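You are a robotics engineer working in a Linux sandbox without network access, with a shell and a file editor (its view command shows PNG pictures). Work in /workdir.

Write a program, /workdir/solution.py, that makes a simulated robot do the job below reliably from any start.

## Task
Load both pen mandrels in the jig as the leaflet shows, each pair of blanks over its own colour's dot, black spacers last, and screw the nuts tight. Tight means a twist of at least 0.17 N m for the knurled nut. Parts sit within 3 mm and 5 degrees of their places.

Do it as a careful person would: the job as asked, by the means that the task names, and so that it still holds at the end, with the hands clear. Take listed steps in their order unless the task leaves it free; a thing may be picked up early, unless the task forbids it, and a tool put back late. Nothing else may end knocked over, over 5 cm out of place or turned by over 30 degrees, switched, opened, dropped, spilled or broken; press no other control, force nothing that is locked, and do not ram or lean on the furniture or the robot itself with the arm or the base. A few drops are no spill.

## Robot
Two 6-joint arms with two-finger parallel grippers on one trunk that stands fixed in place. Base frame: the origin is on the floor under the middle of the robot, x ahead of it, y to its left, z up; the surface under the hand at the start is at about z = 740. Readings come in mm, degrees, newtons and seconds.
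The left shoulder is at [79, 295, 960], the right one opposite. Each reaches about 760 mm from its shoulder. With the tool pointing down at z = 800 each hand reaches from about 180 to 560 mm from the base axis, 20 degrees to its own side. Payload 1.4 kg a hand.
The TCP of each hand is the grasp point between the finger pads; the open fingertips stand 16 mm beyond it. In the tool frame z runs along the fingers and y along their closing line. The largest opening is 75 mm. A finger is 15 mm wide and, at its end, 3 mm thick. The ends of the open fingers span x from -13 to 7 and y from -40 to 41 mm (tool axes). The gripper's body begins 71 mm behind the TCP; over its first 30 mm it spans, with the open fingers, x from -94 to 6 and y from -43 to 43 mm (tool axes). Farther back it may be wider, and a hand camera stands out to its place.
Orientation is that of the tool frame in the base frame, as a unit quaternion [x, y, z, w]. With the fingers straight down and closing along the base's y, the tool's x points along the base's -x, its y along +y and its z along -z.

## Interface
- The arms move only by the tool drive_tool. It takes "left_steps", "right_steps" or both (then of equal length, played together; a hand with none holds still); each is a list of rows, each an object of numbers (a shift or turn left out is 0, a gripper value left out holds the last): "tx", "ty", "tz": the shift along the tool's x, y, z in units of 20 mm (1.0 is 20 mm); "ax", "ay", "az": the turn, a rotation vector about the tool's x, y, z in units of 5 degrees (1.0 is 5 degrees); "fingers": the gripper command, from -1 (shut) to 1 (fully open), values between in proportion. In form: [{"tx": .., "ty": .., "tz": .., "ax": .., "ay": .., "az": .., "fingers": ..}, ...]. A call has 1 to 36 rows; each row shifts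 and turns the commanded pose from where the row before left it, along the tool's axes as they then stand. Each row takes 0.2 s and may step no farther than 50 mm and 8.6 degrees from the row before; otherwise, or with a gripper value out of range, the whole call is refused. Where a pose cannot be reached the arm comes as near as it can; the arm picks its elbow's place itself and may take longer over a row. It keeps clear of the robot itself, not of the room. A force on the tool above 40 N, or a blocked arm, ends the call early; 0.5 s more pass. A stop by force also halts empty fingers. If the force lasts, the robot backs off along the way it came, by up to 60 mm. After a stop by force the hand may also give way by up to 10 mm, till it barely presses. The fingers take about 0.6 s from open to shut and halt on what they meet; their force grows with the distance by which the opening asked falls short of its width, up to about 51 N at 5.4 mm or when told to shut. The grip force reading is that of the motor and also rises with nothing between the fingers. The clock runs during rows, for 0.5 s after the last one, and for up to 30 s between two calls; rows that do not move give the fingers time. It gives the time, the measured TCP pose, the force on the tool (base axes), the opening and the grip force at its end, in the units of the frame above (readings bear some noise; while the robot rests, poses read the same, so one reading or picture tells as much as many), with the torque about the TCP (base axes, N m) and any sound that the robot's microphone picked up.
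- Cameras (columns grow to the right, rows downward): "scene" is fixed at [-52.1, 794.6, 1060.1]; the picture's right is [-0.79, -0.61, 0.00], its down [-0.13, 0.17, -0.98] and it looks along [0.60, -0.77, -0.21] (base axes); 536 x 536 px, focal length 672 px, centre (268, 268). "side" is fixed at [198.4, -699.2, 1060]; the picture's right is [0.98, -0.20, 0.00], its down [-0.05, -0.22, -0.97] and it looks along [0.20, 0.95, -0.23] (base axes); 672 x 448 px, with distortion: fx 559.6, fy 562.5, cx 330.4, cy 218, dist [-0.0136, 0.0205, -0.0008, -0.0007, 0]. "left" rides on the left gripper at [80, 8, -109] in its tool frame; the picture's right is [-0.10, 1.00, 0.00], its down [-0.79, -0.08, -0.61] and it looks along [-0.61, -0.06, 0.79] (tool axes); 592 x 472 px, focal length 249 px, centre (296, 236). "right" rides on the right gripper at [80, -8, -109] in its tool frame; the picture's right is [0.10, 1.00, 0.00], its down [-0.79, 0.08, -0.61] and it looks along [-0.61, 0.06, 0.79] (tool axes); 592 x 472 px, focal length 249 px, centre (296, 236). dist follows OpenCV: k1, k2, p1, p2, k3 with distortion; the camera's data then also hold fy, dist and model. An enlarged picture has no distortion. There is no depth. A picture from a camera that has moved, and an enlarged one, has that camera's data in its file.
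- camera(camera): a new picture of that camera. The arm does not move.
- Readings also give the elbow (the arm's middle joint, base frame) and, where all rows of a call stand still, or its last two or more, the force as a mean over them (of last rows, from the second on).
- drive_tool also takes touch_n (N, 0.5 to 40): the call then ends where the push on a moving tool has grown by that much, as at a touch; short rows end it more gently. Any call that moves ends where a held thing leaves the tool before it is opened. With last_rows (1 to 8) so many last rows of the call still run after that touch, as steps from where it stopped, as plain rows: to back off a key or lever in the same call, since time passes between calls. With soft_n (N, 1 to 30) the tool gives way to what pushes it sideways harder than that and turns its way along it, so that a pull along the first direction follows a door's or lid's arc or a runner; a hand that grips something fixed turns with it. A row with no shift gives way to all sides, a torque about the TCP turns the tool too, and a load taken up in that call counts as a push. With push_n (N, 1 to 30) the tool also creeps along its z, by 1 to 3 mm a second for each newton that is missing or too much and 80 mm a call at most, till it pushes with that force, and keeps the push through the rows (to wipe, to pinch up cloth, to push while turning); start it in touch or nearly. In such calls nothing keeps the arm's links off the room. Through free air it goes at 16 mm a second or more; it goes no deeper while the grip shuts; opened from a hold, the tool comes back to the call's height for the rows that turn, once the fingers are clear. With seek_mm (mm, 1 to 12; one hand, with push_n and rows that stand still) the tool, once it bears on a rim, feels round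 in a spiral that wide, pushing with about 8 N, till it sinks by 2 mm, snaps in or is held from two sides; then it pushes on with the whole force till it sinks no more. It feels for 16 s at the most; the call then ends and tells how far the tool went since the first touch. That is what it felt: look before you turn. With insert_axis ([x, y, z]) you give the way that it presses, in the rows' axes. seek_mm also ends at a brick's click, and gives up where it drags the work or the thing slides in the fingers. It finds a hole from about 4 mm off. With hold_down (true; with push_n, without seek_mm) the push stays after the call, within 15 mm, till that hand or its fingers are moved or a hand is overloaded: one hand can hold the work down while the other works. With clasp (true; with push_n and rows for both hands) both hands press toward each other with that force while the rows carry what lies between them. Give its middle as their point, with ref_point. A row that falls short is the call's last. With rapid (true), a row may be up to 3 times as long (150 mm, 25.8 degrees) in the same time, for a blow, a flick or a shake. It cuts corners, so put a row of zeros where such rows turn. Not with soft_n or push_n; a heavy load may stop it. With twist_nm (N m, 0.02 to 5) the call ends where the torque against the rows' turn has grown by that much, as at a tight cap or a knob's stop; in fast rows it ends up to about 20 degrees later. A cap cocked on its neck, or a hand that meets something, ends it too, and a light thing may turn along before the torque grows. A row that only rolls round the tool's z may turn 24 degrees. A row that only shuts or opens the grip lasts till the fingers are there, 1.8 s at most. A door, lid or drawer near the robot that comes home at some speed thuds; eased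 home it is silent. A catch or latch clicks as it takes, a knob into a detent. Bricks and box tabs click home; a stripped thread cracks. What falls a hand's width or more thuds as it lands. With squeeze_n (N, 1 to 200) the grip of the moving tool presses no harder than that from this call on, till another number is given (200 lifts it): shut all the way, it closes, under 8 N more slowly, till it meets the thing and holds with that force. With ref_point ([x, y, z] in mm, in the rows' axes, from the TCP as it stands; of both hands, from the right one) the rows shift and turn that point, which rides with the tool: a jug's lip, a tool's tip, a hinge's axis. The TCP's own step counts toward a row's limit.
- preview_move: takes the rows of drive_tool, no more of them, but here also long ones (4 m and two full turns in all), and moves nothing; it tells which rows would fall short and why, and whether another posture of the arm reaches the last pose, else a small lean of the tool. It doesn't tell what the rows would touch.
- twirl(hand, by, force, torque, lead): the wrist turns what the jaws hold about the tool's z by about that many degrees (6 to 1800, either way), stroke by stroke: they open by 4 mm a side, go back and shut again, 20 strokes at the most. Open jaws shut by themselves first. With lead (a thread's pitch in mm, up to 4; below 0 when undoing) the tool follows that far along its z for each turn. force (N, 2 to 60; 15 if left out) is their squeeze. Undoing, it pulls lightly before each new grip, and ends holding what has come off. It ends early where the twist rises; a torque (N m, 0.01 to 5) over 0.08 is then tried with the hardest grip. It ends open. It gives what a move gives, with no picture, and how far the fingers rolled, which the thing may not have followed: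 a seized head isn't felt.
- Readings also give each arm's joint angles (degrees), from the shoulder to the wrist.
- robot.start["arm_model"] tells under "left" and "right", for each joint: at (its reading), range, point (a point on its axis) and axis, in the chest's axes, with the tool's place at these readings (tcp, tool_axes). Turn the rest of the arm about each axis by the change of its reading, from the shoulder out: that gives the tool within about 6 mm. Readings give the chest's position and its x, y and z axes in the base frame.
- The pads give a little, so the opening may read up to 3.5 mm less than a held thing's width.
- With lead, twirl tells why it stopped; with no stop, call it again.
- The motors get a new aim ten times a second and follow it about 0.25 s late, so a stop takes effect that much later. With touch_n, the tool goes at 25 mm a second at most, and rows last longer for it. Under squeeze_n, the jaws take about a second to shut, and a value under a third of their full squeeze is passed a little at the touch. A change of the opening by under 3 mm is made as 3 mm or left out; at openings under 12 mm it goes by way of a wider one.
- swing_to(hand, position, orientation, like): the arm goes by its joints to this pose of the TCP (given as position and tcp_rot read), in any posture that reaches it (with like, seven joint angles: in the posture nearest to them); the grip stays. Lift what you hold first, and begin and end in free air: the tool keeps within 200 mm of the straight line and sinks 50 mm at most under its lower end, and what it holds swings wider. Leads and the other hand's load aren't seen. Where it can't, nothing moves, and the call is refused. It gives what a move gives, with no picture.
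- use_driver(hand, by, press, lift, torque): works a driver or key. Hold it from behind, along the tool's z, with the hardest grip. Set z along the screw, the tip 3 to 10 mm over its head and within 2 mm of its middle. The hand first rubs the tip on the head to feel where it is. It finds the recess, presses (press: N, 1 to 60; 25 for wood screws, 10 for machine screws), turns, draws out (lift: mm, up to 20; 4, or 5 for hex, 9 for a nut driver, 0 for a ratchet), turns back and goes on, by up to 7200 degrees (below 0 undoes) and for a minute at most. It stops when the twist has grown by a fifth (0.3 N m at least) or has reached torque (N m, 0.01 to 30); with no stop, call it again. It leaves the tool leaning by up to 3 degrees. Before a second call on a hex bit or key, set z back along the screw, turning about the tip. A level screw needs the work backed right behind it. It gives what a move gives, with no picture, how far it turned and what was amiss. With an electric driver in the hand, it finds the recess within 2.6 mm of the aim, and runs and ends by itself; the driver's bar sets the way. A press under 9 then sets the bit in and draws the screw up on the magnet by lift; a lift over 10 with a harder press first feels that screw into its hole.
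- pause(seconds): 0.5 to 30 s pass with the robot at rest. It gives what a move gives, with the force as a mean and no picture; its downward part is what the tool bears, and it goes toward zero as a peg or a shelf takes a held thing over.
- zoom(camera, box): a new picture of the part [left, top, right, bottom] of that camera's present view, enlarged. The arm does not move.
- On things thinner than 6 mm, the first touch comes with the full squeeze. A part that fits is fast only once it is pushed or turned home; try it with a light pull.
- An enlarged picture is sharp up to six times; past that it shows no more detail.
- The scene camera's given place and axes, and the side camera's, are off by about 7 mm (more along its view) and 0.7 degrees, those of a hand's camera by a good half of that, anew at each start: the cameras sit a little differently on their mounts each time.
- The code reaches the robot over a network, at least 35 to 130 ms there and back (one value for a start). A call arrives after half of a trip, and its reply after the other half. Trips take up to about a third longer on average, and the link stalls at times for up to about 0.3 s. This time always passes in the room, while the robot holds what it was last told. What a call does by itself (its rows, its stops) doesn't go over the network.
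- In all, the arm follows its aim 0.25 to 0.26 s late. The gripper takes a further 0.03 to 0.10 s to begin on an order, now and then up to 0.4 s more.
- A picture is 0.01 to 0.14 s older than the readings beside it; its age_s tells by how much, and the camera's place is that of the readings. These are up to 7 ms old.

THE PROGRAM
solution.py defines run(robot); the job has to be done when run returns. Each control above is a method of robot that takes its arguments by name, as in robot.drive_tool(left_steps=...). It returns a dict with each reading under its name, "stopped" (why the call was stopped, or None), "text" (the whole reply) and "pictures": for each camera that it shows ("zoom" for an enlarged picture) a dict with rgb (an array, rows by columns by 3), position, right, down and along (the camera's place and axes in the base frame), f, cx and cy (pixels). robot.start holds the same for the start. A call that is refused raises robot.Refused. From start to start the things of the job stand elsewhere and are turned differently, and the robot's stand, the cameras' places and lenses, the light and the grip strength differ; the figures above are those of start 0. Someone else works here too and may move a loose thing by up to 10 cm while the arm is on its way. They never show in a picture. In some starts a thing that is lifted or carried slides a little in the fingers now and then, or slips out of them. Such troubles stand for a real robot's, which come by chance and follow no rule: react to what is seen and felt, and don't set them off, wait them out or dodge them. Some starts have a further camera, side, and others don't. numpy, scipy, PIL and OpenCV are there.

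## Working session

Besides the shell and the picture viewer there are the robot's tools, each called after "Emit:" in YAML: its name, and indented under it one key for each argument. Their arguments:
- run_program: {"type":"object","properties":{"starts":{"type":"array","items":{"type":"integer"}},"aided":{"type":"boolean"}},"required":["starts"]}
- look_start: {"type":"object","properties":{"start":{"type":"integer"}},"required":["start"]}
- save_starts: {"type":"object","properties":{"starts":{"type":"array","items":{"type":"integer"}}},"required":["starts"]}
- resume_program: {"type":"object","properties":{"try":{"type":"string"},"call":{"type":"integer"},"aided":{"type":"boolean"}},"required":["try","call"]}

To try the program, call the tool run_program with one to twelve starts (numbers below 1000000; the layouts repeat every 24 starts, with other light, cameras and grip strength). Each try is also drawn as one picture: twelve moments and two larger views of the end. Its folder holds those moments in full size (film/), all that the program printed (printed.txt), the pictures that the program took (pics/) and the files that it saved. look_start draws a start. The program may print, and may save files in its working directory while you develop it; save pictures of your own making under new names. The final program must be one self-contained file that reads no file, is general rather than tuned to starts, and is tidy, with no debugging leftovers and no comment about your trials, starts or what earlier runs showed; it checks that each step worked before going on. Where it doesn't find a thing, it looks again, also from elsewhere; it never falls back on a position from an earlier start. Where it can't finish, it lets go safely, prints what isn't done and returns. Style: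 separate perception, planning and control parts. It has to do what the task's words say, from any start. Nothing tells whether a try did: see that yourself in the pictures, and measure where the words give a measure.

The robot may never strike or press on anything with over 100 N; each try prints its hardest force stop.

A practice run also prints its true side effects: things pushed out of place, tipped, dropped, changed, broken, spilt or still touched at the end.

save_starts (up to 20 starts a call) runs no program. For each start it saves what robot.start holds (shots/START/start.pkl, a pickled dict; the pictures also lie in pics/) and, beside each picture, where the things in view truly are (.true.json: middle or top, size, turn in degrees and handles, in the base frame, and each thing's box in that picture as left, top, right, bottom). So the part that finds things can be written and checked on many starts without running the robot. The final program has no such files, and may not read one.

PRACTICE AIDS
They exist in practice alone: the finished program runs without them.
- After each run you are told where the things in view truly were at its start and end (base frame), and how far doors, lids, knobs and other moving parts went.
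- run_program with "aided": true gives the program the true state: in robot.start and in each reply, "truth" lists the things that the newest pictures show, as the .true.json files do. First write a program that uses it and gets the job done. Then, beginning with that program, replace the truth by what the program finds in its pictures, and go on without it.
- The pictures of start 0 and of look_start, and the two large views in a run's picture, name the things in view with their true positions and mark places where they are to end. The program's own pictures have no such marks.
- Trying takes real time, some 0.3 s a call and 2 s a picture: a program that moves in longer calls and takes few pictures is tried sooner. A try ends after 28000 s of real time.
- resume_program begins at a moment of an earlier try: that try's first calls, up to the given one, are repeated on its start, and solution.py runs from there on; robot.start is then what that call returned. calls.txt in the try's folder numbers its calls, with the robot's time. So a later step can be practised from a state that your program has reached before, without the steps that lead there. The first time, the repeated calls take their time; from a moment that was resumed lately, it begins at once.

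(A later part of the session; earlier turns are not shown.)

```bash
cd /workdir; cat src/a_base.py; sed -n 1,420p src/d_planning.py
```

```text
"""Load two pen mandrels in their jig and screw the nuts tight.

Lengths are in mm and angles in degrees, in the robot's base frame.  The file has four parts:
perception, the arms' calibration, planning and control, followed by the job itself.
"""
from contextlib import suppress
from copy import copy
from dataclasses import dataclass, field, replace
from functools import cached_property, partial
from itertools import combinations, product, starmap

import cv2
import numpy as np
from scipy.sparse.csgraph import dijkstra
from scipy.spatial.transform import Rotation

# ======================================================================================
# Dimensions of the kit and of the hand
# ======================================================================================

TABLE = 740.0
AREA = ((190.0, 760.0), (-680.0, 680.0))                         # the table within the arms' reach
UP = np.array([0.0, 0.0, 1.0])

PARTS = {"steel": (6.5, 11.0), "brass": (8.0, 12.0), "spacer": (7.5, 16.0), "nut": (12.5, 11.0),
         "yellow": (9.5, 50.0), "purple": (9.5, 50.0)}           # half width and height
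BLANKS = ("yellow", "purple")
COUNTS = {"mandrel": 2, "steel": 4, "brass": 2, "spacer": 2, "nut": 2, "yellow": 2, "purple": 2}
ORDER = ("mandrel", "steel", "blank", "brass", "blank", "steel", "spacer", "nut")
WEIGHTS = {"steel": 0.08, "brass": 0.16, "spacer": 0.1, "nut": 0.4, "yellow": 0.2, "purple": 0.2, "mandrel": 2.0}
CHAMFERS = {"steel": 0.45, "brass": 0.5, "spacer": 0.5, "nut": 0.9}
BLANK_CHAMFERS = (1.1, 0.6)                              # along it, and round its ends
BORE, BORE_MOUTH = 3.3, 4.15

JIG_HEIGHT, JIG_HALF, JIG_FOOT = 67.0, (33.0, 85.0), (47.0, 99.0)
SOCKET_OFFSET, SOCKET_MOUTH, DOT_OFFSET, DOT_RADIUS = 55.0, 13.3, 23.5, 6.5
RACK_HEIGHT, RACK_HALF, RACK_FOOT, RACK_PITCH = 56.0, (56.0, 23.0), (80.0, 36.0), 68.0
FOOT_HEIGHT, RACK_SEAT = 8.0, 11.0
SOCKET_DEPTH, HEX_TURN = 10.0, 0.0

MANDREL, SHANK, COLLAR_TOP, FIRST_SEAT = 240.0, 46.0, 72.0, 73.5   # measured from its lower end
THREAD, PITCH, NUT_START = 16.0, 1.0, 228.5
ROD_RADIUS, COLLAR_FLAT, SHANK_RADIUS, SHANK_END = 3.1, 11.0, 8.75, 7.7

HEIGHTS = {"jig": JIG_HEIGHT, "rack": RACK_HEIGHT, "socket": 0.0, "mandrel": MANDREL,
           **{kind: height for kind, (_, height) in PARTS.items()}}

FULL_GAP = 75.0


class Trouble(Exception):
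    """A step did not work."""


class Unseen(Trouble):
    """A look did not show what it should."""


class Slid(Unseen):
    """A mandrel has slid through the fingers."""


class Barred(Trouble):
    """An arm finds no way to a pose."""


class Stopped(Trouble):
    """The robot ended a move early."""


class Short(Stopped, Barred):
    """The robot found a pose to be out of its reach."""


class Retry(Trouble):
    """A step did not work, but the map is still right."""


class Hopeless(Exception):
    """The job can't be finished."""


# ======================================================================================
# Geometry
# ======================================================================================

def unit(v):
    return v / (np.linalg.norm(v, axis=-1, keepdims=True) + 1e-12)


def turned(vector):
    """Matrices of rotation vectors that are given in degrees."""
    vector = np.asarray(vector, float)
    flat = Rotation.from_rotvec(np.radians(vector.reshape(-1, 3))).as_matrix()
    return flat.reshape(vector.shape + (3,))


def turn_of(matrix):
    """Rotation vectors, in degrees, of matrices."""
    flat = Rotation.from_matrix(matrix.reshape(-1, 3, 3)).as_rotvec(degrees=True)
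    return flat.reshape(matrix.shape[:-1])


def yawed(angle):
    return turned(np.multiply.outer(angle, UP))


def heading(angle):
    return yawed(angle)[..., 0]


def bearing(v):
    return np.degrees(np.arctan2(v[..., 1], v[..., 0]))


def wrap(angle, period=360.0):
    return (angle + period / 2) % period - period / 2


def evenly(limit, step):
    """Values from -limit to limit, about step apart, with zero among them."""
    count = int(limit / step + 0.5)
    return np.arange(-count, count + 1) * limit / max(count, 1)


def feeling_round(radius):
    """Level offsets to try in turn: none at first, then round a circle."""
    return [np.zeros(3), *(radius * heading(np.array([180.0, 0, 90, 270, 135, 315, 45, 225])))]


def level_distance(a, b):
    return np.linalg.norm((np.asarray(a) - b)[..., :2], axis=-1)


def tool_axes(azimuth, tilt, spin=0.0):
    """The tool leaning by tilt from straight down toward azimuth, then rolled by spin."""
    return (yawed(azimuth) @ turned(np.multiply.outer(180.0 - np.asarray(tilt), [0, 1, 0]))
            @ yawed(spin))


def pose_of(place, axes):
    """Homogeneous matrices of places and axes."""
    place, axes = np.asarray(place, float), np.asarray(axes, float)
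    pose = np.zeros(np.broadcast_shapes(place.shape[:-1], axes.shape[:-2]) + (4, 4))
    pose[..., :3, :3], pose[..., :3, 3], pose[..., 3, 3] = axes, place, 1.0
    return pose


def shifted(pose, shift):
    return pose_of(pose[..., :3, 3] + shift, pose[..., :3, :3])


def swung(pose, centre, angles):
    """A pose turned about the upright through centre, rising and sinking as on the thread."""
    return pose_of(centre + np.multiply.outer(angles, UP) * PITCH / 360, yawed(angles)) @ shifted(pose, -centre)


def carried(pose, points):
    """Points given in a pose's own axes, in the frame of that pose."""
    return points @ np.swapaxes(pose[..., :3, :3], -1, -2) + pose[..., None, :3, 3]


def difference(goal, pose):
    """The shift and the turn that take pose to goal."""
    turn = turn_of(goal[..., :3, :3] @ np.swapaxes(pose[..., :3, :3], -1, -2))
    return np.concatenate([goal[..., :3, 3] - pose[..., :3, 3], turn], -1)


@dataclass(eq=False)
class Body:
    """A rigid thing; `at` is the middle of its lower face."""
    kind: str
    at: np.ndarray
    axes: np.ndarray = field(default_factory=lambda: np.eye(3))
    score: float = 0.0
    colours: tuple = ()
    feature: object = None                               # the piece of it that is looked for, if not all
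    pivot: float = None                                  # the height of that piece

    def point(self, local):
        return self.at + np.asarray(local, float) @ self.axes.T

    def local(self, point):
        return (point - self.at) @ self.axes

    @property
    def yaw(self):
        return bearing(self.axes[:, 0])

    @property
    def lying(self):
        return self.axes[2, 2] < 0.5

    @property
    def height(self):
        return HEIGHTS[self.kind]

    @property
    def middle(self):
        return self.point([0, 0, self.height / 2 if self.pivot is None else self.pivot])

    @property
    def top(self):
        return self.point([0, 0, self.height])

    @property
    def pose(self):
        return pose_of(self.at, self.axes)

    def moved(self, shift, turn=(0, 0, 0)):
        """A copy that is shifted, and turned about its middle."""
        turn = turned(turn)
        return replace(self, at=self.middle + shift + turn @ (self.at - self.middle), axes=turn @ self.axes)

    def flipped(self):
        """A copy of a lying body that is turned end for end."""
        return self.moved(0.0, 180 * UP)

    def posed(self, pose):
        return replace(self, at=pose[:3, 3].copy(), axes=pose[:3, :3].copy())

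# ======================================================================================
# Planning
# ======================================================================================

FAR = 60.0                                               # clearances count up to this


def finger_balls():
    """Balls (x, y, z, radius) that fill one finger; y counts from its inner face."""
    balls = []
    for z in (14, 10.5, 6, 0.5, -6, -14, -23, -33, -44, -56):
        radius = (3 + 0.3 * (16 - z)) / 2
        low, high = np.interp(z, [-56, -44, -23, 14], [-98, -84, -44, -6.5]) + 1.3 * radius, 6.5 - radius
        balls += [(x, radius, z, radius) for x in np.linspace(low, high, int((high - low) / radius / 1.6) + 2)]
    return np.array(balls)


FINGER_BALLS = finger_balls()
HAND_BALLS = np.array([(x, y, -75, 14) for x in (-83, -63, -44, -25, -5) for y in (-32, -11, 11, 32)]
                      + [(-80, 0, -96, 16)] + [(-43, 0, z, 31) for z in (-105, -130, -155, -178)]
                      + [(x, 0, -118, 9) for x in (0, 14, 28, 42, 56, 70)])
CAMERA_BALL = np.array([0, 0, -12, 19.0])                # in the camera's axes


def prisms(body):
    """Rounded prisms (half x, half y, rounding, low, high) that bound a body."""
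    if body.kind == "jig":
        return [(*JIG_HALF, 0, 0, JIG_HEIGHT), (*JIG_FOOT, 0, 0, FOOT_HEIGHT)]
    if body.kind == "rack":
        return [(*RACK_HALF, 0, 0, RACK_HEIGHT), (*RACK_FOOT, 0, 0, FOOT_HEIGHT)]
    if body.kind == "mandrel":
        return [(0, 0, SHANK_RADIUS, 0, SHANK), (0, 0, COLLAR_FLAT * 1.15, SHANK, COLLAR_TOP),
                (0, 0, ROD_RADIUS, COLLAR_TOP, MANDREL)]
    radius, height = PARTS[body.kind]
    return [(radius, radius, 0, 0, height) if body.kind in BLANKS else (0, 0, radius, 0, height)]


def block(low, high):
    """An upright box as a solid."""
    return pose_of(np.add(low, high) / 2, np.eye(3)), np.subtract(high, low) / 2, 0.0


def solids_of(body, slack=0.0):
    """A blank, which tips over easily, is given a berth; the jig and the rack may be given slack."""
    berth = 2.5 if body.kind in BLANKS else -slack * (body.kind in ("jig", "rack"))
    return [(pose_of(body.point([0, 0, (low + high) / 2]), body.axes), np.array([x, y, (high - low) / 2 + berth]),
             rounding + berth) for x, y, rounding, low, high in prisms(body)]


def column(place, radius, height=75.0):
    return pose_of(place + height / 2 * UP, np.eye(3)), np.array([0, 0, height / 2]), radius


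def balls_of(body):
    """Balls that cover a body, in the frame that it is posed in."""
    balls = []
    for x, y, rounding, low, high in prisms(body):
        radius = np.hypot(x, y) + rounding
        inset = min(radius, (high - low) / 2)
        for z in np.linspace(low + inset, high - inset, int((high - low) / (radius + 6)) + 1):
            balls.append((*body.point([0, 0, z]), radius))
    return np.array(balls)


def hulls_of(body):
    """Sets of points whose hulls cover a body."""
    hulls = []
    for x, y, rounding, low, high in prisms(body):
        corners = np.array(list(product({x, -x}, {y, -y}, (low - 0.5, high + 0.5))))
        hulls.append(body.point(np.vstack(corners[:, None] + arc(rounding + 1 + min(x, 10) / 4, 0, 12)[:, :3])))
    return hulls


def finger_hulls(pose, gap):
    """Sets of points whose hulls cover the ends of the fingers."""
    corners = np.array([(x, gap / 2 + y, z) for z, thick, low in ((18, 5, -9), (-14, 15, -36)) for x in (low, 9) for y in (-2, thick)])
    return [carried(pose, corners * [1, side, 1]) for side in (1, -1)]


def distances(points, solids):
    """From each point to the nearest solid."""
    flat = points.reshape(-1, 3)
    nearest = np.full(len(flat), 2 * FAR)
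    columns = np.ascontiguousarray(flat.T)
    for pose, half, rounding in solids:
        bounds = np.abs(pose[:3, :3]) @ (half + [rounding, rounding, 0]) + 1.5 * FAR
        near = np.flatnonzero((np.abs(columns - pose[:3, 3:]) < bounds[:, None]).all(0))
        x, y, z = np.abs(pose[:3, :3].T @ (columns[:, near] - pose[:3, 3:])) - half[:, None]
        side = np.hypot(np.maximum(x, 0), np.maximum(y, 0)) + np.minimum(np.maximum(x, y), 0) - rounding
        gap = np.hypot(np.maximum(side, 0), np.maximum(z, 0)) + np.minimum(np.maximum(side, z), 0)
        nearest[near] = np.minimum(nearest[near], gap)
    return nearest.reshape(points.shape[:-1])


class World:
    """What is known to be on the table."""
    STAND = [block((-200, -420, 770), (160, 420, 850))]
    UNSEEN = [block((AREA[0][0], -1000, TABLE), (1200, 1000, TABLE + RACK_SEAT + MANDREL + 5))]

    def __init__(self):
        self.bodies, self.jig, self.clutter = [], None, list(self.UNSEEN)
        self.stacks, self.spots, self.mishaps = [], None, []

    def solids(self, without=(), slack=0.0):
        return self.STAND + self.clutter + [solid for body in self.bodies if body not in without
                                            for solid in solids_of(body, slack)]

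    def screens(self):
        return [solid for body in self.fixtures for solid in solids_of(body)]

    def of_kind(self, *kinds):
        return [body for body in self.bodies if body.kind in kinds]

    @property
    def fixtures(self):
        return self.of_kind("jig", "rack")

    def loose(self, *kinds):
        """Those that are not yet in the jig."""
        return [body for body in self.of_kind(*kinds) if not any(body in stack.bodies for stack in self.stacks)]

    def missing(self):
        """The kinds of which the map holds too few."""
        return [kind for kind, count in COUNTS.items() if len(self.of_kind(kind)) < count]

    def misgivings(self, chain, poses):
        """What it costs to use tool poses like those at which a step has failed."""
        return sum(3.0 * (np.linalg.norm(difference(poses, pose) * TURN_WEIGHT, axis=-1) < 90)
                   for other, pose in self.mishaps if other is chain)

    def changed(self, without, added=()):
        other = copy(self)
        other.bodies = [body for body in self.bodies if body not in without] + list(added)
        return other

    def mark_spots(self):
        """Places to put a part down at: those amid the things that stand on the table."""
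        known = np.array([body.at[:2] for body in self.bodies], np.float32)
        grid = np.stack(np.meshgrid(*[np.arange(*ends, 20.0) for ends in AREA], TABLE), -1).reshape(-1, 3)
        hull = cv2.convexHull(known)
        self.spots = grid[[cv2.pointPolygonTest(hull, (x, y), True) > 5 for x, y, _ in grid]]


def arm_balls(chain, joints, gap, load=None):
    """Centres and radii of balls that cover forearm, hand and load."""
    links = chain.links(joints)
    tool = links[..., 5, :, :] @ chain.tool
    camera = [*carried(chain.mount(), CAMERA_BALL[None, :3])[0], CAMERA_BALL[3]]
    balls = np.vstack([FINGER_BALLS, FINGER_BALLS * [1, -1, 1, 1], HAND_BALLS, camera] + ([balls_of(load)] if load else []))
    sides = np.sign(balls[:, 1:2]) * (np.arange(len(balls)) < 2 * len(FINGER_BALLS))[:, None]
    centres = carried(tool, balls[:, :3]) + sides * (np.asarray(gap)[..., None] / 2 * tool[..., :3, 1])[..., None, :]
    elbow, wrist, knuckle, palm = np.moveaxis(chain.riding(links, chain.points)[..., 2:, :], -2, 0)
    limb = [wrist + share * (elbow - wrist) for share in (0, 0.17, 0.34, 0.5)] + [knuckle + (knuckle - palm) / 3]
    return np.concatenate([centres, np.stack(limb, -2)], -2), np.r_[balls[:, 3], [48] * len(limb)]


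def clearance(chain, joints, solids, gap, load=None, table=True):
    """How far the arm, with this opening and load, stays from the solids and from the table."""
    centres, radii = arm_balls(chain, joints, gap, load)
    room = distances(centres, solids) - radii
    above = centres[..., 2] - radii - TABLE
    above[..., :0 if table else 2 * len(FINGER_BALLS)] = FAR
    return np.minimum(np.minimum(room, above).min(-1), FAR)


# ---- Ways through free air -------------------------------------------------------------

LEVERS = np.array([9.0, 9.0, 7.0, 4.5, 3.5, 2.5])        # mm that a degree of each joint may move the hand


def span(a, b):
    return np.linalg.norm((a - b) * LEVERS, axis=-1)


def route(chain, start, goal, solids, gap, load=None, margin=22.0):
    """Joint poses from start to goal that keep the margin; near their ends, as much of it as can be gained."""
    ends = clearance(chain, np.array([start, goal]), solids, gap, load)
    places = chain.pose(np.array([start, goal]))[:, :3, 3]

    def free(joints):
        away = np.linalg.norm(chain.pose(joints)[:, None, :3, 3] - places, axis=-1)
        return clearance(chain, joints, solids, gap, load) >= np.minimum(margin, (ends - 1.5 + gain * away).min(1))

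    def passable(a, b):
        return free(np.linspace(a, b, int(span(a, b) / 14) + 3)[1:-1]).all()

    def shortened(way):
        last = next(k for k in range(len(way) - 1, 0, -1) if k == 1 or passable(way[0], way[k]))
        return [way[0]] + (shortened(way[last:]) if last < len(way) - 1 else [way[last]])

    random = np.random.default_rng(0)
    for gain, count in ((0.2, 300), (0.08, 300), (0.08, 900)):
        if passable(start, goal):
            return [start, goal]
        share = np.clip(random.uniform(-0.4, 1.4, (count, 1)), 0, 1)
        scatter = (random.normal(size=(count, 6)) - [0, 0.8, 0, 0, 0, 0]) * random.uniform(2, 28, (count, 1)) * [0.4, 1, 1, 0.4, 0.4, 0.3]
        scatter[:, 3] -= scatter[:, 1:3].sum(1) * random.uniform(0.5, 1, count)   # the hand keeps most of its lean
        nodes = np.clip(start + share * (goal - start) + scatter, *chain.limits.T)
        nodes = np.vstack([start, goal, nodes[free(nodes)]])
        tightness = clearance(chain, nodes, solids, gap, load).clip(10) ** -2.0
        costs, checked = (span(nodes[:, None], nodes) ** 2 + 60 ** 2) * (tightness + tightness[:, None]), set()
        for _ in range(200):
            before = dijkstra(costs, indices=1, return_predecessors=True)[1]
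            if before[0] < 0:
                break
            way = [0]
            while way[-1] != 1:
                way.append(before[way[-1]])
            barred = [pair for pair in zip(way, way[1:]) if pair not in checked and not passable(*nodes[list(pair)])]
            if not barred:
                return shortened(nodes[way])
            checked.update(zip(way, way[1:]))
            for a, b in barred:
                costs[a, b] = costs[b, a] = 0
    return None


def paced(way, step):
    """Joint poses along a way, at most step apart, easing in and out."""
    lengths = np.r_[0, np.cumsum([max(span(a, b), np.abs(a - b).sum() * step / 7.5) for a, b in zip(way, way[1:])])]
    marks = [0.0]
    while marks[-1] < lengths[-1] or len(marks) < 2:
        corner = np.abs(lengths - marks[-1]).min()
        marks.append(min(lengths[-1], marks[-1] + min(step, step / 3 + corner / 2)))
    return np.stack([np.interp(marks[1:], lengths, column) for column in np.transpose(way)], -1)


# ---- Places to look from ---------------------------------------------------------------

OVER_FLOOR = 6.0 * UP                                    # where a small part would show


def perches_of(fixture):
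    """Places over the top and the foot of the jig or the rack, where a dropped part may come to rest."""
    (x, y, _, _, top), (foot_x, foot_y, _, _, foot) = prisms(fixture)
    plate = [(u, v, top) for u, v in product(evenly(x - 8, 17), evenly(y - 8, 17))]
    ledge = [(u, v, foot) for u, v in product(evenly(foot_x - 7, 17), evenly(foot_y - 7, 17)) if abs(u) > x or abs(v) > y]
    return fixture.point(plate + ledge) + OVER_FLOOR


def in_sight(chain, joints, points, solids):
    """How well each pose's wide view would show each point, from 0 to 1."""
    cameras = chain.pose(joints) @ chain.mount()
    rays = points - cameras[:, None, :3, 3]
    local, length = rays @ cameras[:, :3, :3], np.linalg.norm(rays, axis=-1)
    across, down = np.moveaxis(local[..., :2] / np.maximum(local[..., 2:], 1), -1, 0)
    quality = ((np.abs(across) < 1.08) & (down > -0.86) & (down < -0.2)
               & (rays[..., 2] < -0.42 * length)) * np.clip((620 - length) / 200, 0, 1)
    rows, columns = np.nonzero(quality)
    toward = rays[rows, columns] / rays[rows, columns][:, 2:]
    for rise in (12, 32, 55):
        quality[rows, columns] *= distances(points[columns] + rise * toward, solids) > 4
    return quality


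def from_a_corner(chain, joints, body, solids):
    """How well each pose would show a body from all of its three axes at once."""
    eyes = (chain.pose(joints) @ chain.mount())[:, :3, 3]
    return in_sight(chain, joints, body.middle[None], solids)[:, 0] * np.abs(unit(body.local(eyes))).min(1)


def viewpoints(chain, world, count, lowest, tilts, random):
    """Random poses in free air, with the hand no lower than lowest and leaning within tilts."""
    azimuth, reach = random.uniform(-85, 85, count), random.uniform(230, 600, count)
    places = chain.points[0] * [1, 1, 0] + heading(azimuth) * reach[:, None]
    places[:, 2] = random.uniform(lowest, 1060, count)
    axes = tool_axes(azimuth + random.normal(0, 22, count), random.uniform(*tilts, count),
                     random.normal(0, 1, count) * random.choice([10, 50], count))
    joints, reached = chain.solve(pose_of(places, axes), rounds=10)
    joints = joints[reached & (places[:, 0] > AREA[0][0] + 10)]
    return joints[clearance(chain, joints, world.solids(), FULL_GAP) > 28]


# ---- Grips and transfers ---------------------------------------------------------------

AZIMUTHS = np.arange(0.0, 360.0, 10.0)
STAND_OFF = 45.0                                         # from where the hand comes to a rod, and leaves it
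EASY = 10.0                                              # transfers that cost less leave the hand ample room
ROD_PINCH, SHALLOW_PINCH = (-1, 0, 3), (-1.5, 0, 14)     # the shallow one is for parts that touch a wall
BRUSH = 6.0                                              # how far the fingers may be bent aside by the jig
NUT_LIFT = 35.0                                          # from the spacer to clear over the tip
JAW_ROOM = 6.0                                           # between each open finger and the thing


@dataclass(frozen=True)
class Grip:
    """The tool leans by tilt from a thing's axis; its point pinch lies on that axis at height."""
    tilt: float
    height: float
    pinch: tuple
    cost: float = 0.0
    lean: float = 0.0                                    # sideways; the closing fingers tip the thing by as much
    askew: float = 0.0                                   # from the faces of a blank
    spin: float = 0.0                                    # round the fingers

    def tool(self, azimuth):
        """The tool's pose in the thing's axes."""
        axes = yawed(azimuth + self.askew) @ turned([self.lean, 0, 0]) @ tool_axes(0, self.tilt, self.spin)
        return pose_of(self.height * UP - axes @ self.pinch, axes)

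    @property
    def endwise(self):
        return abs(self.spin) == 90

    def opening(self, body):
        """The gap with which the fingers come to a body."""
        return (body.height if self.endwise else width_of(body, self.askew)) + 2 * JAW_ROOM


def lying_grips(body):
    """The grips with which a thing that lies can be taken from above, to be stood up."""
    if body.kind == "mandrel":
        return [Grip(tilt, height, (-1, 0, 7), abs(tilt - 90) / 15 + abs(height - 200) / 15, spin=spin)
                for tilt, height, spin in product((55, 72, 90, 108, 125), (182, 196, 210), (0, 180))]
    if body.kind in BLANKS:
        return [Grip(tilt, 42, (0, 0, 10), (tilt - 58) / 4) for tilt in (58, 65, 72)]
    return [Grip(tilt, body.height / 2, (0, 0, 13), abs(tilt - 68) / 8 + abs(askew) / 6, askew=askew)
            for tilt, askew in product((60, 68, 76), (0, 15, -15))]


def shifting_grips(body):
    """The grips, across it or by its ends, with which a part that lies can be moved as it lies."""
    grip, grips = partial(Grip, height=body.height / 2, pinch=(1.5, 0, 10 if body.kind in BLANKS else 12)), []
    for side, lean in product((1, -1), (-25, -12, 0, 14, 28, 42)):
        grips += [grip(90, cost=1 + abs(lean) / 20, askew=-side * lean, spin=side * 90)]
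        grips += [grip(90 + side * lean, cost=abs(lean) / 20 + abs(askew) / 6, askew=askew, spin=90 - side * 90)
                  for askew in ((0,) if body.kind in BLANKS else (0, 18, -18))]
    return grips + [replace(each, pinch=SHALLOW_PINCH, cost=each.cost + 4) for each in grips if 42 in (abs(each.askew), abs(each.tilt - 90))]


def steepest(body):
    """How far the tool can lean while it stands a part on the table."""
    return 57 if body.kind in BLANKS else 47


def grips_for(body):
    """The grips with which a thing can be fitted."""
    if body.lying:
        return lying_grips(body)
    if body.kind == "mandrel":
        return [Grip(tilt, height, ROD_PINCH, abs(tilt - 62) / 10 + (height - 105) / 40)
                for tilt in (57, 62, 68, 75) for height in (105, 135)]
    if body.kind in BLANKS:
        return [Grip(tilt, height, (0, 0, 7), abs(tilt - 48) / 8 + (height - 30) / 10)
                for tilt, height in ((30, 30), (37, 30), (43, 30), (48, 30), (52, 38), (43, 38), (57, 42))]
    return [Grip(tilt, 8.2 + 1.5 * (body.kind == "spacer"), (1.5, 0, 12), abs(tilt - 45) / 8) for tilt in (25, 32, 39, 45, 49)]


def relay_grips(body):
    """The grips with which a part can be moved to a better place."""
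    if body.lying:
        return shifting_grips(body)
    tilts = (4, 15, 25, 32, 39, 45)
    if body.kind in BLANKS:
        return [Grip(tilt, 38, (0, 0, 7), abs(lean) / 3 + 3 * (askew != 0), lean, askew) for tilt in (*tilts, 52, 57)
                for lean, askew in ((0, 0), (10, 0), (-10, 0), (0, 22), (0, 45), (0, -22))]
    usual = [Grip(tilt, min(body.height - 3.3, height) + tilt / 90 + abs(lean) / 9, (1.5, 0, 12),
                  abs(lean) / 5 + (height - 8) / 4, lean)
             for tilt in tilts for lean in (0, 10, -10, 20, -20) for height in (8, 14)[:1 + (body.kind == "spacer")]]
    return (usual + [Grip(tilt, 8.2, SHALLOW_PINCH, 4) for tilt in (43, 48)]
            + [Grip(tilt, 8.2, (1.5, 0, 12), tilt / 15) for tilt in (56, 64) if body.at[2] > TABLE + 40])


WRENCH_GRIPS = [Grip(tilt, 5.5, (-2, 0, 5), abs(tilt - 45) / 10) for tilt in (39, 45, 52, 60)]


def width_of(body, askew=0.0):
    """How far a body keeps the fingers apart."""
    across = np.abs(heading(askew * (body.kind in BLANKS))).sum()
    return 2 * across * (ROD_RADIUS if body.kind == "mandrel" else PARTS[body.kind][0])


def forward(poses):
    """The level direction in which the fingers point."""
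    return unit(np.cross(poses[..., :3, 1], UP))


def slack_of(chain, joints):
    return np.minimum(joints - chain.limits[:, 0], chain.limits[:, 1] - joints).min(-1)


def stance_costs(chain, poses, stages, solids, gaps):
    """What it costs to work at each tool pose, by way of stages (back, up, least room); inf if barred."""
    costs, rows = np.zeros(poses.shape[:-2]), np.ones(poses.shape[:-2], bool)
    joints, gaps, elbow = chain.guess(poses), np.broadcast_to(gaps, costs.shape), 180.0
    for back, up, least in stages:
        joints[rows], reached = chain.solve(shifted(poses[rows], up * UP - back * forward(poses[rows])), joints[rows], 10)
        rows[rows], elbow = reached, np.minimum(elbow, joints[..., 2])
        if not rows.any():
            break
        room = clearance(chain, joints[rows], solids, gaps[rows], table=False)
        slack = slack_of(chain, joints[rows])
        costs[rows] += 6 / np.clip(room - least + 1, 0.1, 14) + 3 / (np.minimum(slack, 15) + 1)
        rows[rows] = (room > least) & (slack > 1)
        if not rows.any():
            break
    stretch = np.maximum(level_distance(poses[..., :3, 3], chain.points[0]) - 500, 0) / 90
    costs += (np.abs(joints[..., 4] - 90) / 45) ** 2 + stretch ** 2 + np.clip((62 - elbow) / 10, 0, 2.5) ** 2
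    return np.where(rows, costs, np.inf)


def hidden_share(chain, poses, body, solids):
    """How much of a part the solids hide from the camera at each tool pose."""
    eyes = (poses @ chain.mount())[..., None, :3, 3]
    radius, *ends = (PARTS[body.kind][0], 1, body.height) if body.kind in PARTS else (ROD_RADIUS, 175, 205)
    marks = body.point(np.vstack([arc(radius, z, 4)[:, :3] for z in np.linspace(*ends, 3)]))
    shares = np.linspace(0.05, 0.85, 18)[:, None, None, None, None]
    return (distances(marks + shares * (eyes - marks), solids) < 2).any(0).mean(-1)


def hover_height(body, grip):
    """How far above its grip the hand first stops."""
    return 30 if body.lying else body.height - grip.height + 22


def pick_costs(chain, world, body, grips):
    """Costs of taking a body up, or of putting it down, by grip and azimuth."""
    cornered = body.kind in PARTS and (body.lying or distances(body.at[None], world.screens())[0] < 12)
    solids, costs = world.solids([body], BRUSH * cornered), np.full((len(grips), len(AZIMUTHS)), np.inf)
```

```bash
cd /workdir; sed -n 420,760p src/d_planning.py
```

```text
    solids, costs = world.solids([body], BRUSH * cornered), np.full((len(grips), len(AZIMUTHS)), np.inf)
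    columns = AZIMUTHS == 90 if body.lying else AZIMUTHS % (90 if body.kind in BLANKS else 10) == 0
    poses = body.pose @ np.array([grip.tool(AZIMUTHS[columns]) for grip in grips])
    if body.kind == "mandrel" and not body.lying:
        stages, hidden = ((0, 0, 8), (STAND_OFF, 0, 8), (0, RACK_HEIGHT, 8)), 0.0
    else:
        high = np.array([hover_height(body, grip) for grip in grips])
        stages = ((0, 0, 2.5), (0, high.max() / 2, 2.5), (0, high.max(), 5))
        hidden = hidden_share(chain, shifted(poses, high[:, None, None] * UP), body, solids)
        hidden = np.where(hidden > 0.3, np.inf, 10 * hidden) + 2 * hidden_share(chain, poses, body, solids)
    gaps = np.c_[[grip.opening(body) for grip in grips]]
    costs[:, columns] = stance_costs(chain, poses, stages, solids, gaps) + hidden + world.misgivings(chain, poses)
    if body.kind == "mandrel" and body.lying:
        ways = np.array([raised(chain, pose, body, grip.height) for pose, grip in zip(poses[:, 0], grips)])
        costs[:, columns] += stance_costs(chain, ways, ((0, 0, 5),), solids, gaps).mean(1, keepdims=True) / 2
    return costs + np.c_[[grip.cost for grip in grips]]


def standing_cost(arms, world, part):
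    """What it costs to take a part that lies, so that it can be stood up."""
    return min(99, *(pick_costs(arm.chain, world, part, lying_grips(part)).min() for arm in arms))


def handier(arms, world, body):
    """A part that lies is the same from both ends; this gives it the way round that suits the hands."""
    ways_round = [body, body.flipped()] if body.lying and body.kind in PARTS else []
    return min(ways_round, key=partial(standing_cost, arms, world), default=body)


def clockwise_runs(costs):
    """For how many azimuths in a row, clockwise from each, the costs stay low."""
    return np.cumprod([np.roll(costs < 9, k, -1) for k in range(16)], 0).sum(0)


def fit_costs(chain, world, body, grips, stack):
    """Costs of fitting a body at its place in the jig, by grip and by azimuth from the jig's x."""
    poses = pose_of(stack.entry(body), world.jig.axes) @ np.array([grip.tool(AZIMUTHS) for grip in grips])
    depth = min(stack.entry(body)[2] - stack.seat(body)[2], 80)
    solids = world.solids((body, *stack.bodies))
    stages = ((0, 32, 10), (0, 0, 10), (0, -depth / 2, 8), (0, -depth, 6), (STAND_OFF, -depth, 8))
    costs = stance_costs(chain, poses, stages, solids, width_of(body) + 2 * JAW_ROOM) + world.misgivings(chain, poses)
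    if body.kind in BLANKS:
        costs += 6 * (AZIMUTHS % 90 > 0) + np.abs(wrap(AZIMUTHS, 90)) / 10
    if body.kind == "nut":                               # its first turn should be a long one
        steps = clockwise_runs(costs)
        costs = np.where(steps > 4, costs / 2 + (16 - steps) / 3, np.inf)
    return costs


def outlooks(arm, world, tool, place):
    """Poses to both sides of this one from which the camera shows a place past what the hand holds."""
    ahead, found = forward(tool), []
    aside, back = np.array(list(product((45, 35, 25), range(70, 131, 10)))).T
    for left in (np.cross(UP, ahead), np.cross(ahead, UP)):
        poses = shifted(tool, np.outer(aside, left) - np.outer(back, ahead))
        cameras = poses @ arm.chain.mount()
        _, down, along = np.einsum("ni,nij->jn", place - cameras[:, :3, 3], cameras[:, :3, :3])
        joints, reached = arm.chain.solve(poses)
        room = clearance(arm.chain, joints, world.solids(), arm.gap, arm.load)
        usable = reached & (room > 10) & (down > -0.8 * along)
        if usable.any():
            found.append(poses[usable][(np.minimum(room, 17) + aside / 4 - back / 20)[usable].argmax()])
    return sorted(found, key=lambda pose: level_distance(pose[:3, 3], arm.pose[:3, 3]))


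def free_depth(arm, pose, most, world):
    """How far the hand can sink from a pose, with a rod between its fingers."""
    depths = np.arange(most, 0, -2.0)[::-1]
    joints, reached = arm.chain.solve(shifted(pose, -np.outer(depths, UP)), arm.joints)
    free = reached & (clearance(arm.chain, joints, world.solids(), arm.gap + 8) > 3.5)
    return depths[np.cumprod(free) > 0].max(initial=0.0)


def free_turn(arm, pose, centre, solids):
    """How far the hand can swing from a pose, clockwise round the upright through centre."""
    angles = -np.arange(3.0, 160, 3)
    joints, reached = arm.chain.solve(swung(pose, centre, angles))
    free = (reached & (slack_of(arm.chain, joints) > 2) & (np.abs(joints[:, 4] - 90) < 60)
            & (clearance(arm.chain, joints, solids, 50) > 8))
    return angles[np.cumprod(free) > 0].min(initial=0.0)


def best_wrench(arms, world, stack):
    """The arm, grip and azimuth from which a nut on its rod can be turned farthest at a stroke."""
    nut, options = stack.bodies[-1], []
    poses = pose_of(nut.at, np.eye(3)) @ np.array([grip.tool(AZIMUTHS) for grip in WRENCH_GRIPS])
    for arm in arms:
        costs = stance_costs(arm.chain, poses, ((0, 0, 8), (0, -8, 8), (STAND_OFF, 0, 8)), world.solids(stack.bodies), 50)
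        costs = costs / 3 - clockwise_runs(costs) + np.c_[[grip.cost for grip in WRENCH_GRIPS]]
        grip, azimuth = np.unravel_index(costs.argmin(), costs.shape)
        options.append((costs.min(), arm, WRENCH_GRIPS[grip], AZIMUTHS[azimuth]))
    return min(options, key=lambda option: option[0])[1:]


class Stack:
    """One socket of the jig and what stands in it, from the mandrel up."""

    def __init__(self, jig, side):
        self.colour, self.bodies = jig.colours[side > 0], []
        self.socket = jig.point([0, side * SOCKET_OFFSET, JIG_HEIGHT])
        self.threaded = self.tight = False               # the state of its nut

    @property
    def needs(self):
        """The kind of thing that comes next; None when all are on."""
        kind = (*ORDER, None)[len(self.bodies)]
        return self.colour if kind == "blank" else kind

    @property
    def filled(self):
        """How high up the mandrel its parts reach."""
        return FIRST_SEAT + sum(part.height for part in self.bodies[1:])

    @property
    def thread_start(self):
        """Where a nut rests before it is turned."""
        return self.bodies[0].point(NUT_START * UP)

    def shift(self, change):
        for body in self.bodies:
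            body.at = body.at + change

    def entry(self, body):
        """Where the body's lower face meets the socket or the rod."""
        return self.bodies[0].top if self.bodies and body.kind != "mandrel" else self.socket

    def seat(self, body):
        if body.kind == "mandrel":
            return self.socket - (SHANK + SOCKET_DEPTH) * UP
        return self.bodies[0].point(self.filled * UP)


@dataclass(eq=False)
class Transfer:
    """One arm takes a body with a grip and brings it to a stack, to a spot on the table, or only upright."""
    arm: object
    body: Body
    grip: Grip
    taking: float                                        # azimuths, in the body's and in the goal's axes
    leaving: float
    goal: object
    cost: float


def best_transfer(arm, body, grips, taking, leaving, goal):
    """The cheapest pairing of the costs of taking a body and of leaving it."""
    costs = taking[:, :, None] + leaving[:, None, :]
    if body.kind == "mandrel":                           # its hexagon has to meet the socket's
        costs = costs + np.where((AZIMUTHS[:, None] - AZIMUTHS - HEX_TURN) % 60 == 0, 0, np.inf)
    grip, first, second = np.unravel_index(costs.argmin(), costs.shape)
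    return Transfer(arm, body, grips[grip], AZIMUTHS[first], AZIMUTHS[second], goal, costs.min())


def cheapest(transfers):
    return min((each for each in transfers if each and each.cost < np.inf), key=lambda each: each.cost, default=None)


def direct_transfer(arms, world, bodies, stack):
    """The best way to bring one of the bodies to the stack in one go; None if there is none."""
    options = []
    for arm, body in product(arms, bodies):
        if body.lying:
            continue
        grips = grips_for(body)
        taking = pick_costs(arm.chain, world, body, grips)
        if np.isfinite(taking).any():
            options.append(best_transfer(arm, body, grips, taking, fit_costs(arm.chain, world, body, grips, stack), stack))
    return cheapest(options)


def raising(arms, world, mandrel):
    """The best way to take up a mandrel that lies; None if there is none."""
    grips = lying_grips(mandrel)
    return cheapest(best_transfer(arm, mandrel, grips, pick_costs(arm.chain, world, mandrel, grips),
                                  np.zeros((len(grips), len(AZIMUTHS))), None) for arm in arms)


def within_reach(arms, world, body, most=np.inf):
    """Whether a hand can take a part up at less than this cost."""
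    return any(pick_costs(arm.chain, world, body, grips).min() < most
               for grips in (grips_for(body), relay_grips(body))[:1 + (body.kind in PARTS)] for arm in arms)


def placings(world, body, spot, upright):
    """Ways to put a part down on a spot."""
    if upright:
        return [replace(body, at=spot, axes=yawed(world.jig.yaw + yaw)) for yaw in (0, 30, -30)[:1 + 2 * (body.kind in BLANKS)]]
    return [body.moved(spot + PARTS[body.kind][0] * UP - body.middle, yaw * UP) for yaw in (0, 50, -50, 100, -100, 150, -150)]


def best_placing(world, body, ways, suits, upright):
    """The best of the ways (arm, grips as taken, grips as left, costs of taking) to a spot where suits(world, part) holds."""
    room = distances(world.spots + 8 * UP, world.solids([body]))
    order = np.argsort(level_distance(world.spots, world.jig.point([-140, 0, 0])) / 8 - np.minimum(room, 70))
    found = []
    for spot in world.spots[order][room[order] > 30][:80 * bool(ways)]:
        if any(level_distance(spot, option.goal.middle) < 35 for option in found):
            continue
        for moved in placings(world, body, spot, upright):
            after = world.changed([body], [moved])
            option = cheapest(best_transfer(arm, body, grips, taking, pick_costs(arm.chain, after, moved, leaving), moved)
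                              for arm, grips, leaving, taking in ways)
            if option and suits(after, moved):
                found.append(option)
                break
        if len(found) > 2:
            break
    return cheapest(found)


def relay(arms, world, body, suits, upright=True):
    """A way to move a part to a free spot that suits it; None if there is none."""
    grips, ways = lying_grips(body) if body.lying and upright else relay_grips(body), []
    for arm in arms:
        taking = pick_costs(arm.chain, world, body, grips)
        best = [k for k in np.argsort(taking.min(1))[:6] if taking[k].min() < np.inf]
        leaving = [replace(grips[k], lean=0, tilt=min(grips[k].tilt, steepest(body))) if upright else grips[k] for k in best]
        ways += [(arm, [grips[k] for k in best], leaving, taking[best])] * bool(best)
    return best_placing(world, body, ways, suits, upright)


def overturning(arms, world, stack):
    """A way to take a nut off its rod and to put it down so steeply that it falls on its other face."""
    nut, grip = stack.bodies[-1], Grip(90, 5.5, (-1, 0, 11))
    poses, stages = nut.pose @ grip.tool(AZIMUTHS[None]), ((0, 0, 8), (0, NUT_LIFT, 8), (STAND_OFF, 0, 8))
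    ways = [(arm, [grip], [grip], stance_costs(arm.chain, poses, stages, world.solids(stack.bodies), 50)) for arm in arms]
    return best_placing(world, Body("nut", nut.at, turned([-127, 0, 0])), ways, lambda *_: True, upright=False)


def blockers_of(arms, world, body):
    """The fewest neighbours that keep the hands from a part; none if moving them would not help."""
    blockers = sorted((other for other in world.loose(*PARTS) if other is not body and level_distance(other.at, body.at) < 190),
                      key=lambda other: -level_distance(other.at, body.at))
    if within_reach(arms, world, body) or not within_reach(arms, world.changed(blockers), body):
        return []
    for other in list(blockers):
        if within_reach(arms, world.changed([each for each in blockers if each is not other]), body):
            blockers.remove(other)
    return blockers


def clear_way(arms, world, body, depth=1):
    """A way to move one of the neighbours that keep the hands from a part."""
    blockers = blockers_of(arms, world, body)
    option = cheapest(relay(arms, world, other, lambda after, _: within_reach(arms, after.changed(blockers), body))
                      for other in blockers)
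    return option or cheapest(clear_way(arms, world, other, depth - 1) for other in blockers if depth)


def suiting(arms, stacks, most):
    """A test of whether a part can be taken to one of the stacks at less than this cost."""
    def suits(world, part):
        direct = cheapest(direct_transfer(arms, world, [part], stack) for stack in stacks)
        return direct is not None and direct.cost < most
    return suits


def bring_out(arms, world, bodies, stacks):
    """A step toward having one of these parts where it can be taken to one of the stacks."""
    for most in (EASY, np.inf):
        option = cheapest(relay(arms, world, body, suiting(arms, stacks, most)) for body in bodies)
        if option:
            return option
    return (cheapest(relay(arms, world, body, lambda after, part: standing_cost(arms, after, part) < 6, upright=False)
                     for body in bodies if body.lying) or cheapest(clear_way(arms, world, body) for body in bodies))


def raised(chain, pose, mandrel, height):
    """Poses by which a hand that holds a lying mandrel at this height draws it up till it hangs."""
    ways = -np.outer(np.linspace(0, height, 9), mandrel.axes[:, 2])
    level = ways[np.abs(level_distance(pose[:3, 3] + ways, chain.points[0]) - 370).argmin()]
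    angles = np.radians(np.arange(15.0, 91, 15))[:, None]
    return shifted(pose, (1 - np.cos(angles)) * level + np.sin(angles) * height * UP)


def hanging_pose(arm, pose):
    """The steep pose of the tool at this place from which its camera best sees a hanging mandrel."""
    poses = pose_of(pose[:3, 3], tool_axes(bearing(forward(pose)), np.array([28.0, 18, 8, 0])))
    joints, reached = arm.chain.solve(poses, arm.joints)
    return poses[np.argmax(reached & (slack_of(arm.chain, joints) > 3))]


def hole_under(world, place):
    """Where a mandrel stands that has slid into a hole right under this place; None if there is no hole."""
    rack = world.of_kind("rack")[0]
    floors = ([rack.point([side * RACK_PITCH / 2, 0, RACK_SEAT]) for side in (1, -1)]
              + [stack.socket - SHANK * UP for stack in world.stacks])
    return next((floor for floor in floors if level_distance(floor, place) < 12), None)


def parking_pose(arm, world):
    """The pose of the held mandrel on the nearest free spot from which it can be taken again."""
    spots = world.spots[distances(world.spots + 8 * UP, world.solids()) > 25]
    to_tool, options = np.linalg.inv(arm.load.pose), []
    for spot in sorted(spots, key=lambda spot: level_distance(spot, arm.held.at)):
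        azimuths = bearing(spot - arm.chain.points[0]) + np.array([0.0, 25, -25]) - bearing(forward(to_tool))
        poses = pose_of(spot, yawed(azimuths))
        stages = ((0, 0, 10), (0, JIG_HEIGHT + 14, 10), (STAND_OFF, 0, 10))
        costs = stance_costs(arm.chain, poses @ to_tool, stages, world.solids(), FULL_GAP / 2)
        if costs.min() < np.inf and within_reach([arm], world, arm.load.posed(poses[costs.argmin()]), 7):
            room = distances(spot[None] + 8 * UP, world.solids())[0]
            options.append((costs.min() + level_distance(spot, arm.held.at) / 40 - min(room, 60) / 10, poses[costs.argmin()]))
        if len(options) > 7:
            break
    return min(options, key=lambda option: option[0], default=(0, None))[1]


def shut_in(arms, world):
    """The parts that the hands could hardly get at with the mandrels in the jig, and the stacks as they then are."""
    later = world.changed(world.loose("mandrel", *PARTS))
    stacks = [copy(stack) for stack in world.stacks]
    for stack in stacks:
        mandrel = Body("mandrel", np.zeros(3))
        stack.bodies = [replace(mandrel, at=stack.seat(mandrel))]
        later.clutter = later.clutter + [column(stack.socket, 18, MANDREL - SHANK)]
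    return [part for part in world.loose(*PARTS) if not within_reach(arms, later, part, 8)], stacks


def next_transfer(arms, world):
    """What to move next, going through the leaflet's steps on both mandrels in turn."""
    level = min(len(stack.bodies) for stack in world.stacks)
    stacks = [stack for stack in world.stacks if len(stack.bodies) == level]
    urgent, later = [part for part in world.loose(*PARTS) if part.at[2] > TABLE + 40], stacks
    if not any(stack.bodies for stack in world.stacks):
        urgent, later = shut_in(arms, world)
    for part in urgent:                                  # they would only get harder to reach
        early = bring_out(arms, world, [part], later)
        if early:
            return early
    option = (cheapest(raising(arms, world, mandrel) for mandrel in world.loose("mandrel") if mandrel.lying)
              or cheapest(direct_transfer(arms, world, world.loose(stack.needs), stack) for stack in stacks))
    if option is None and level == 0:
        return cheapest(clear_way(arms, world, mandrel) for mandrel in world.loose("mandrel"))
    if option is None:
        return cheapest(bring_out(arms, world, world.loose(stack.needs), [stack]) for stack in stacks)
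    if level > 0 and option.cost > EASY + 1:
        detour = relay(arms, world, option.body, suiting(arms, [option.goal], EASY))
        return detour if detour and detour.cost + 3 < option.cost else option
    return option
```

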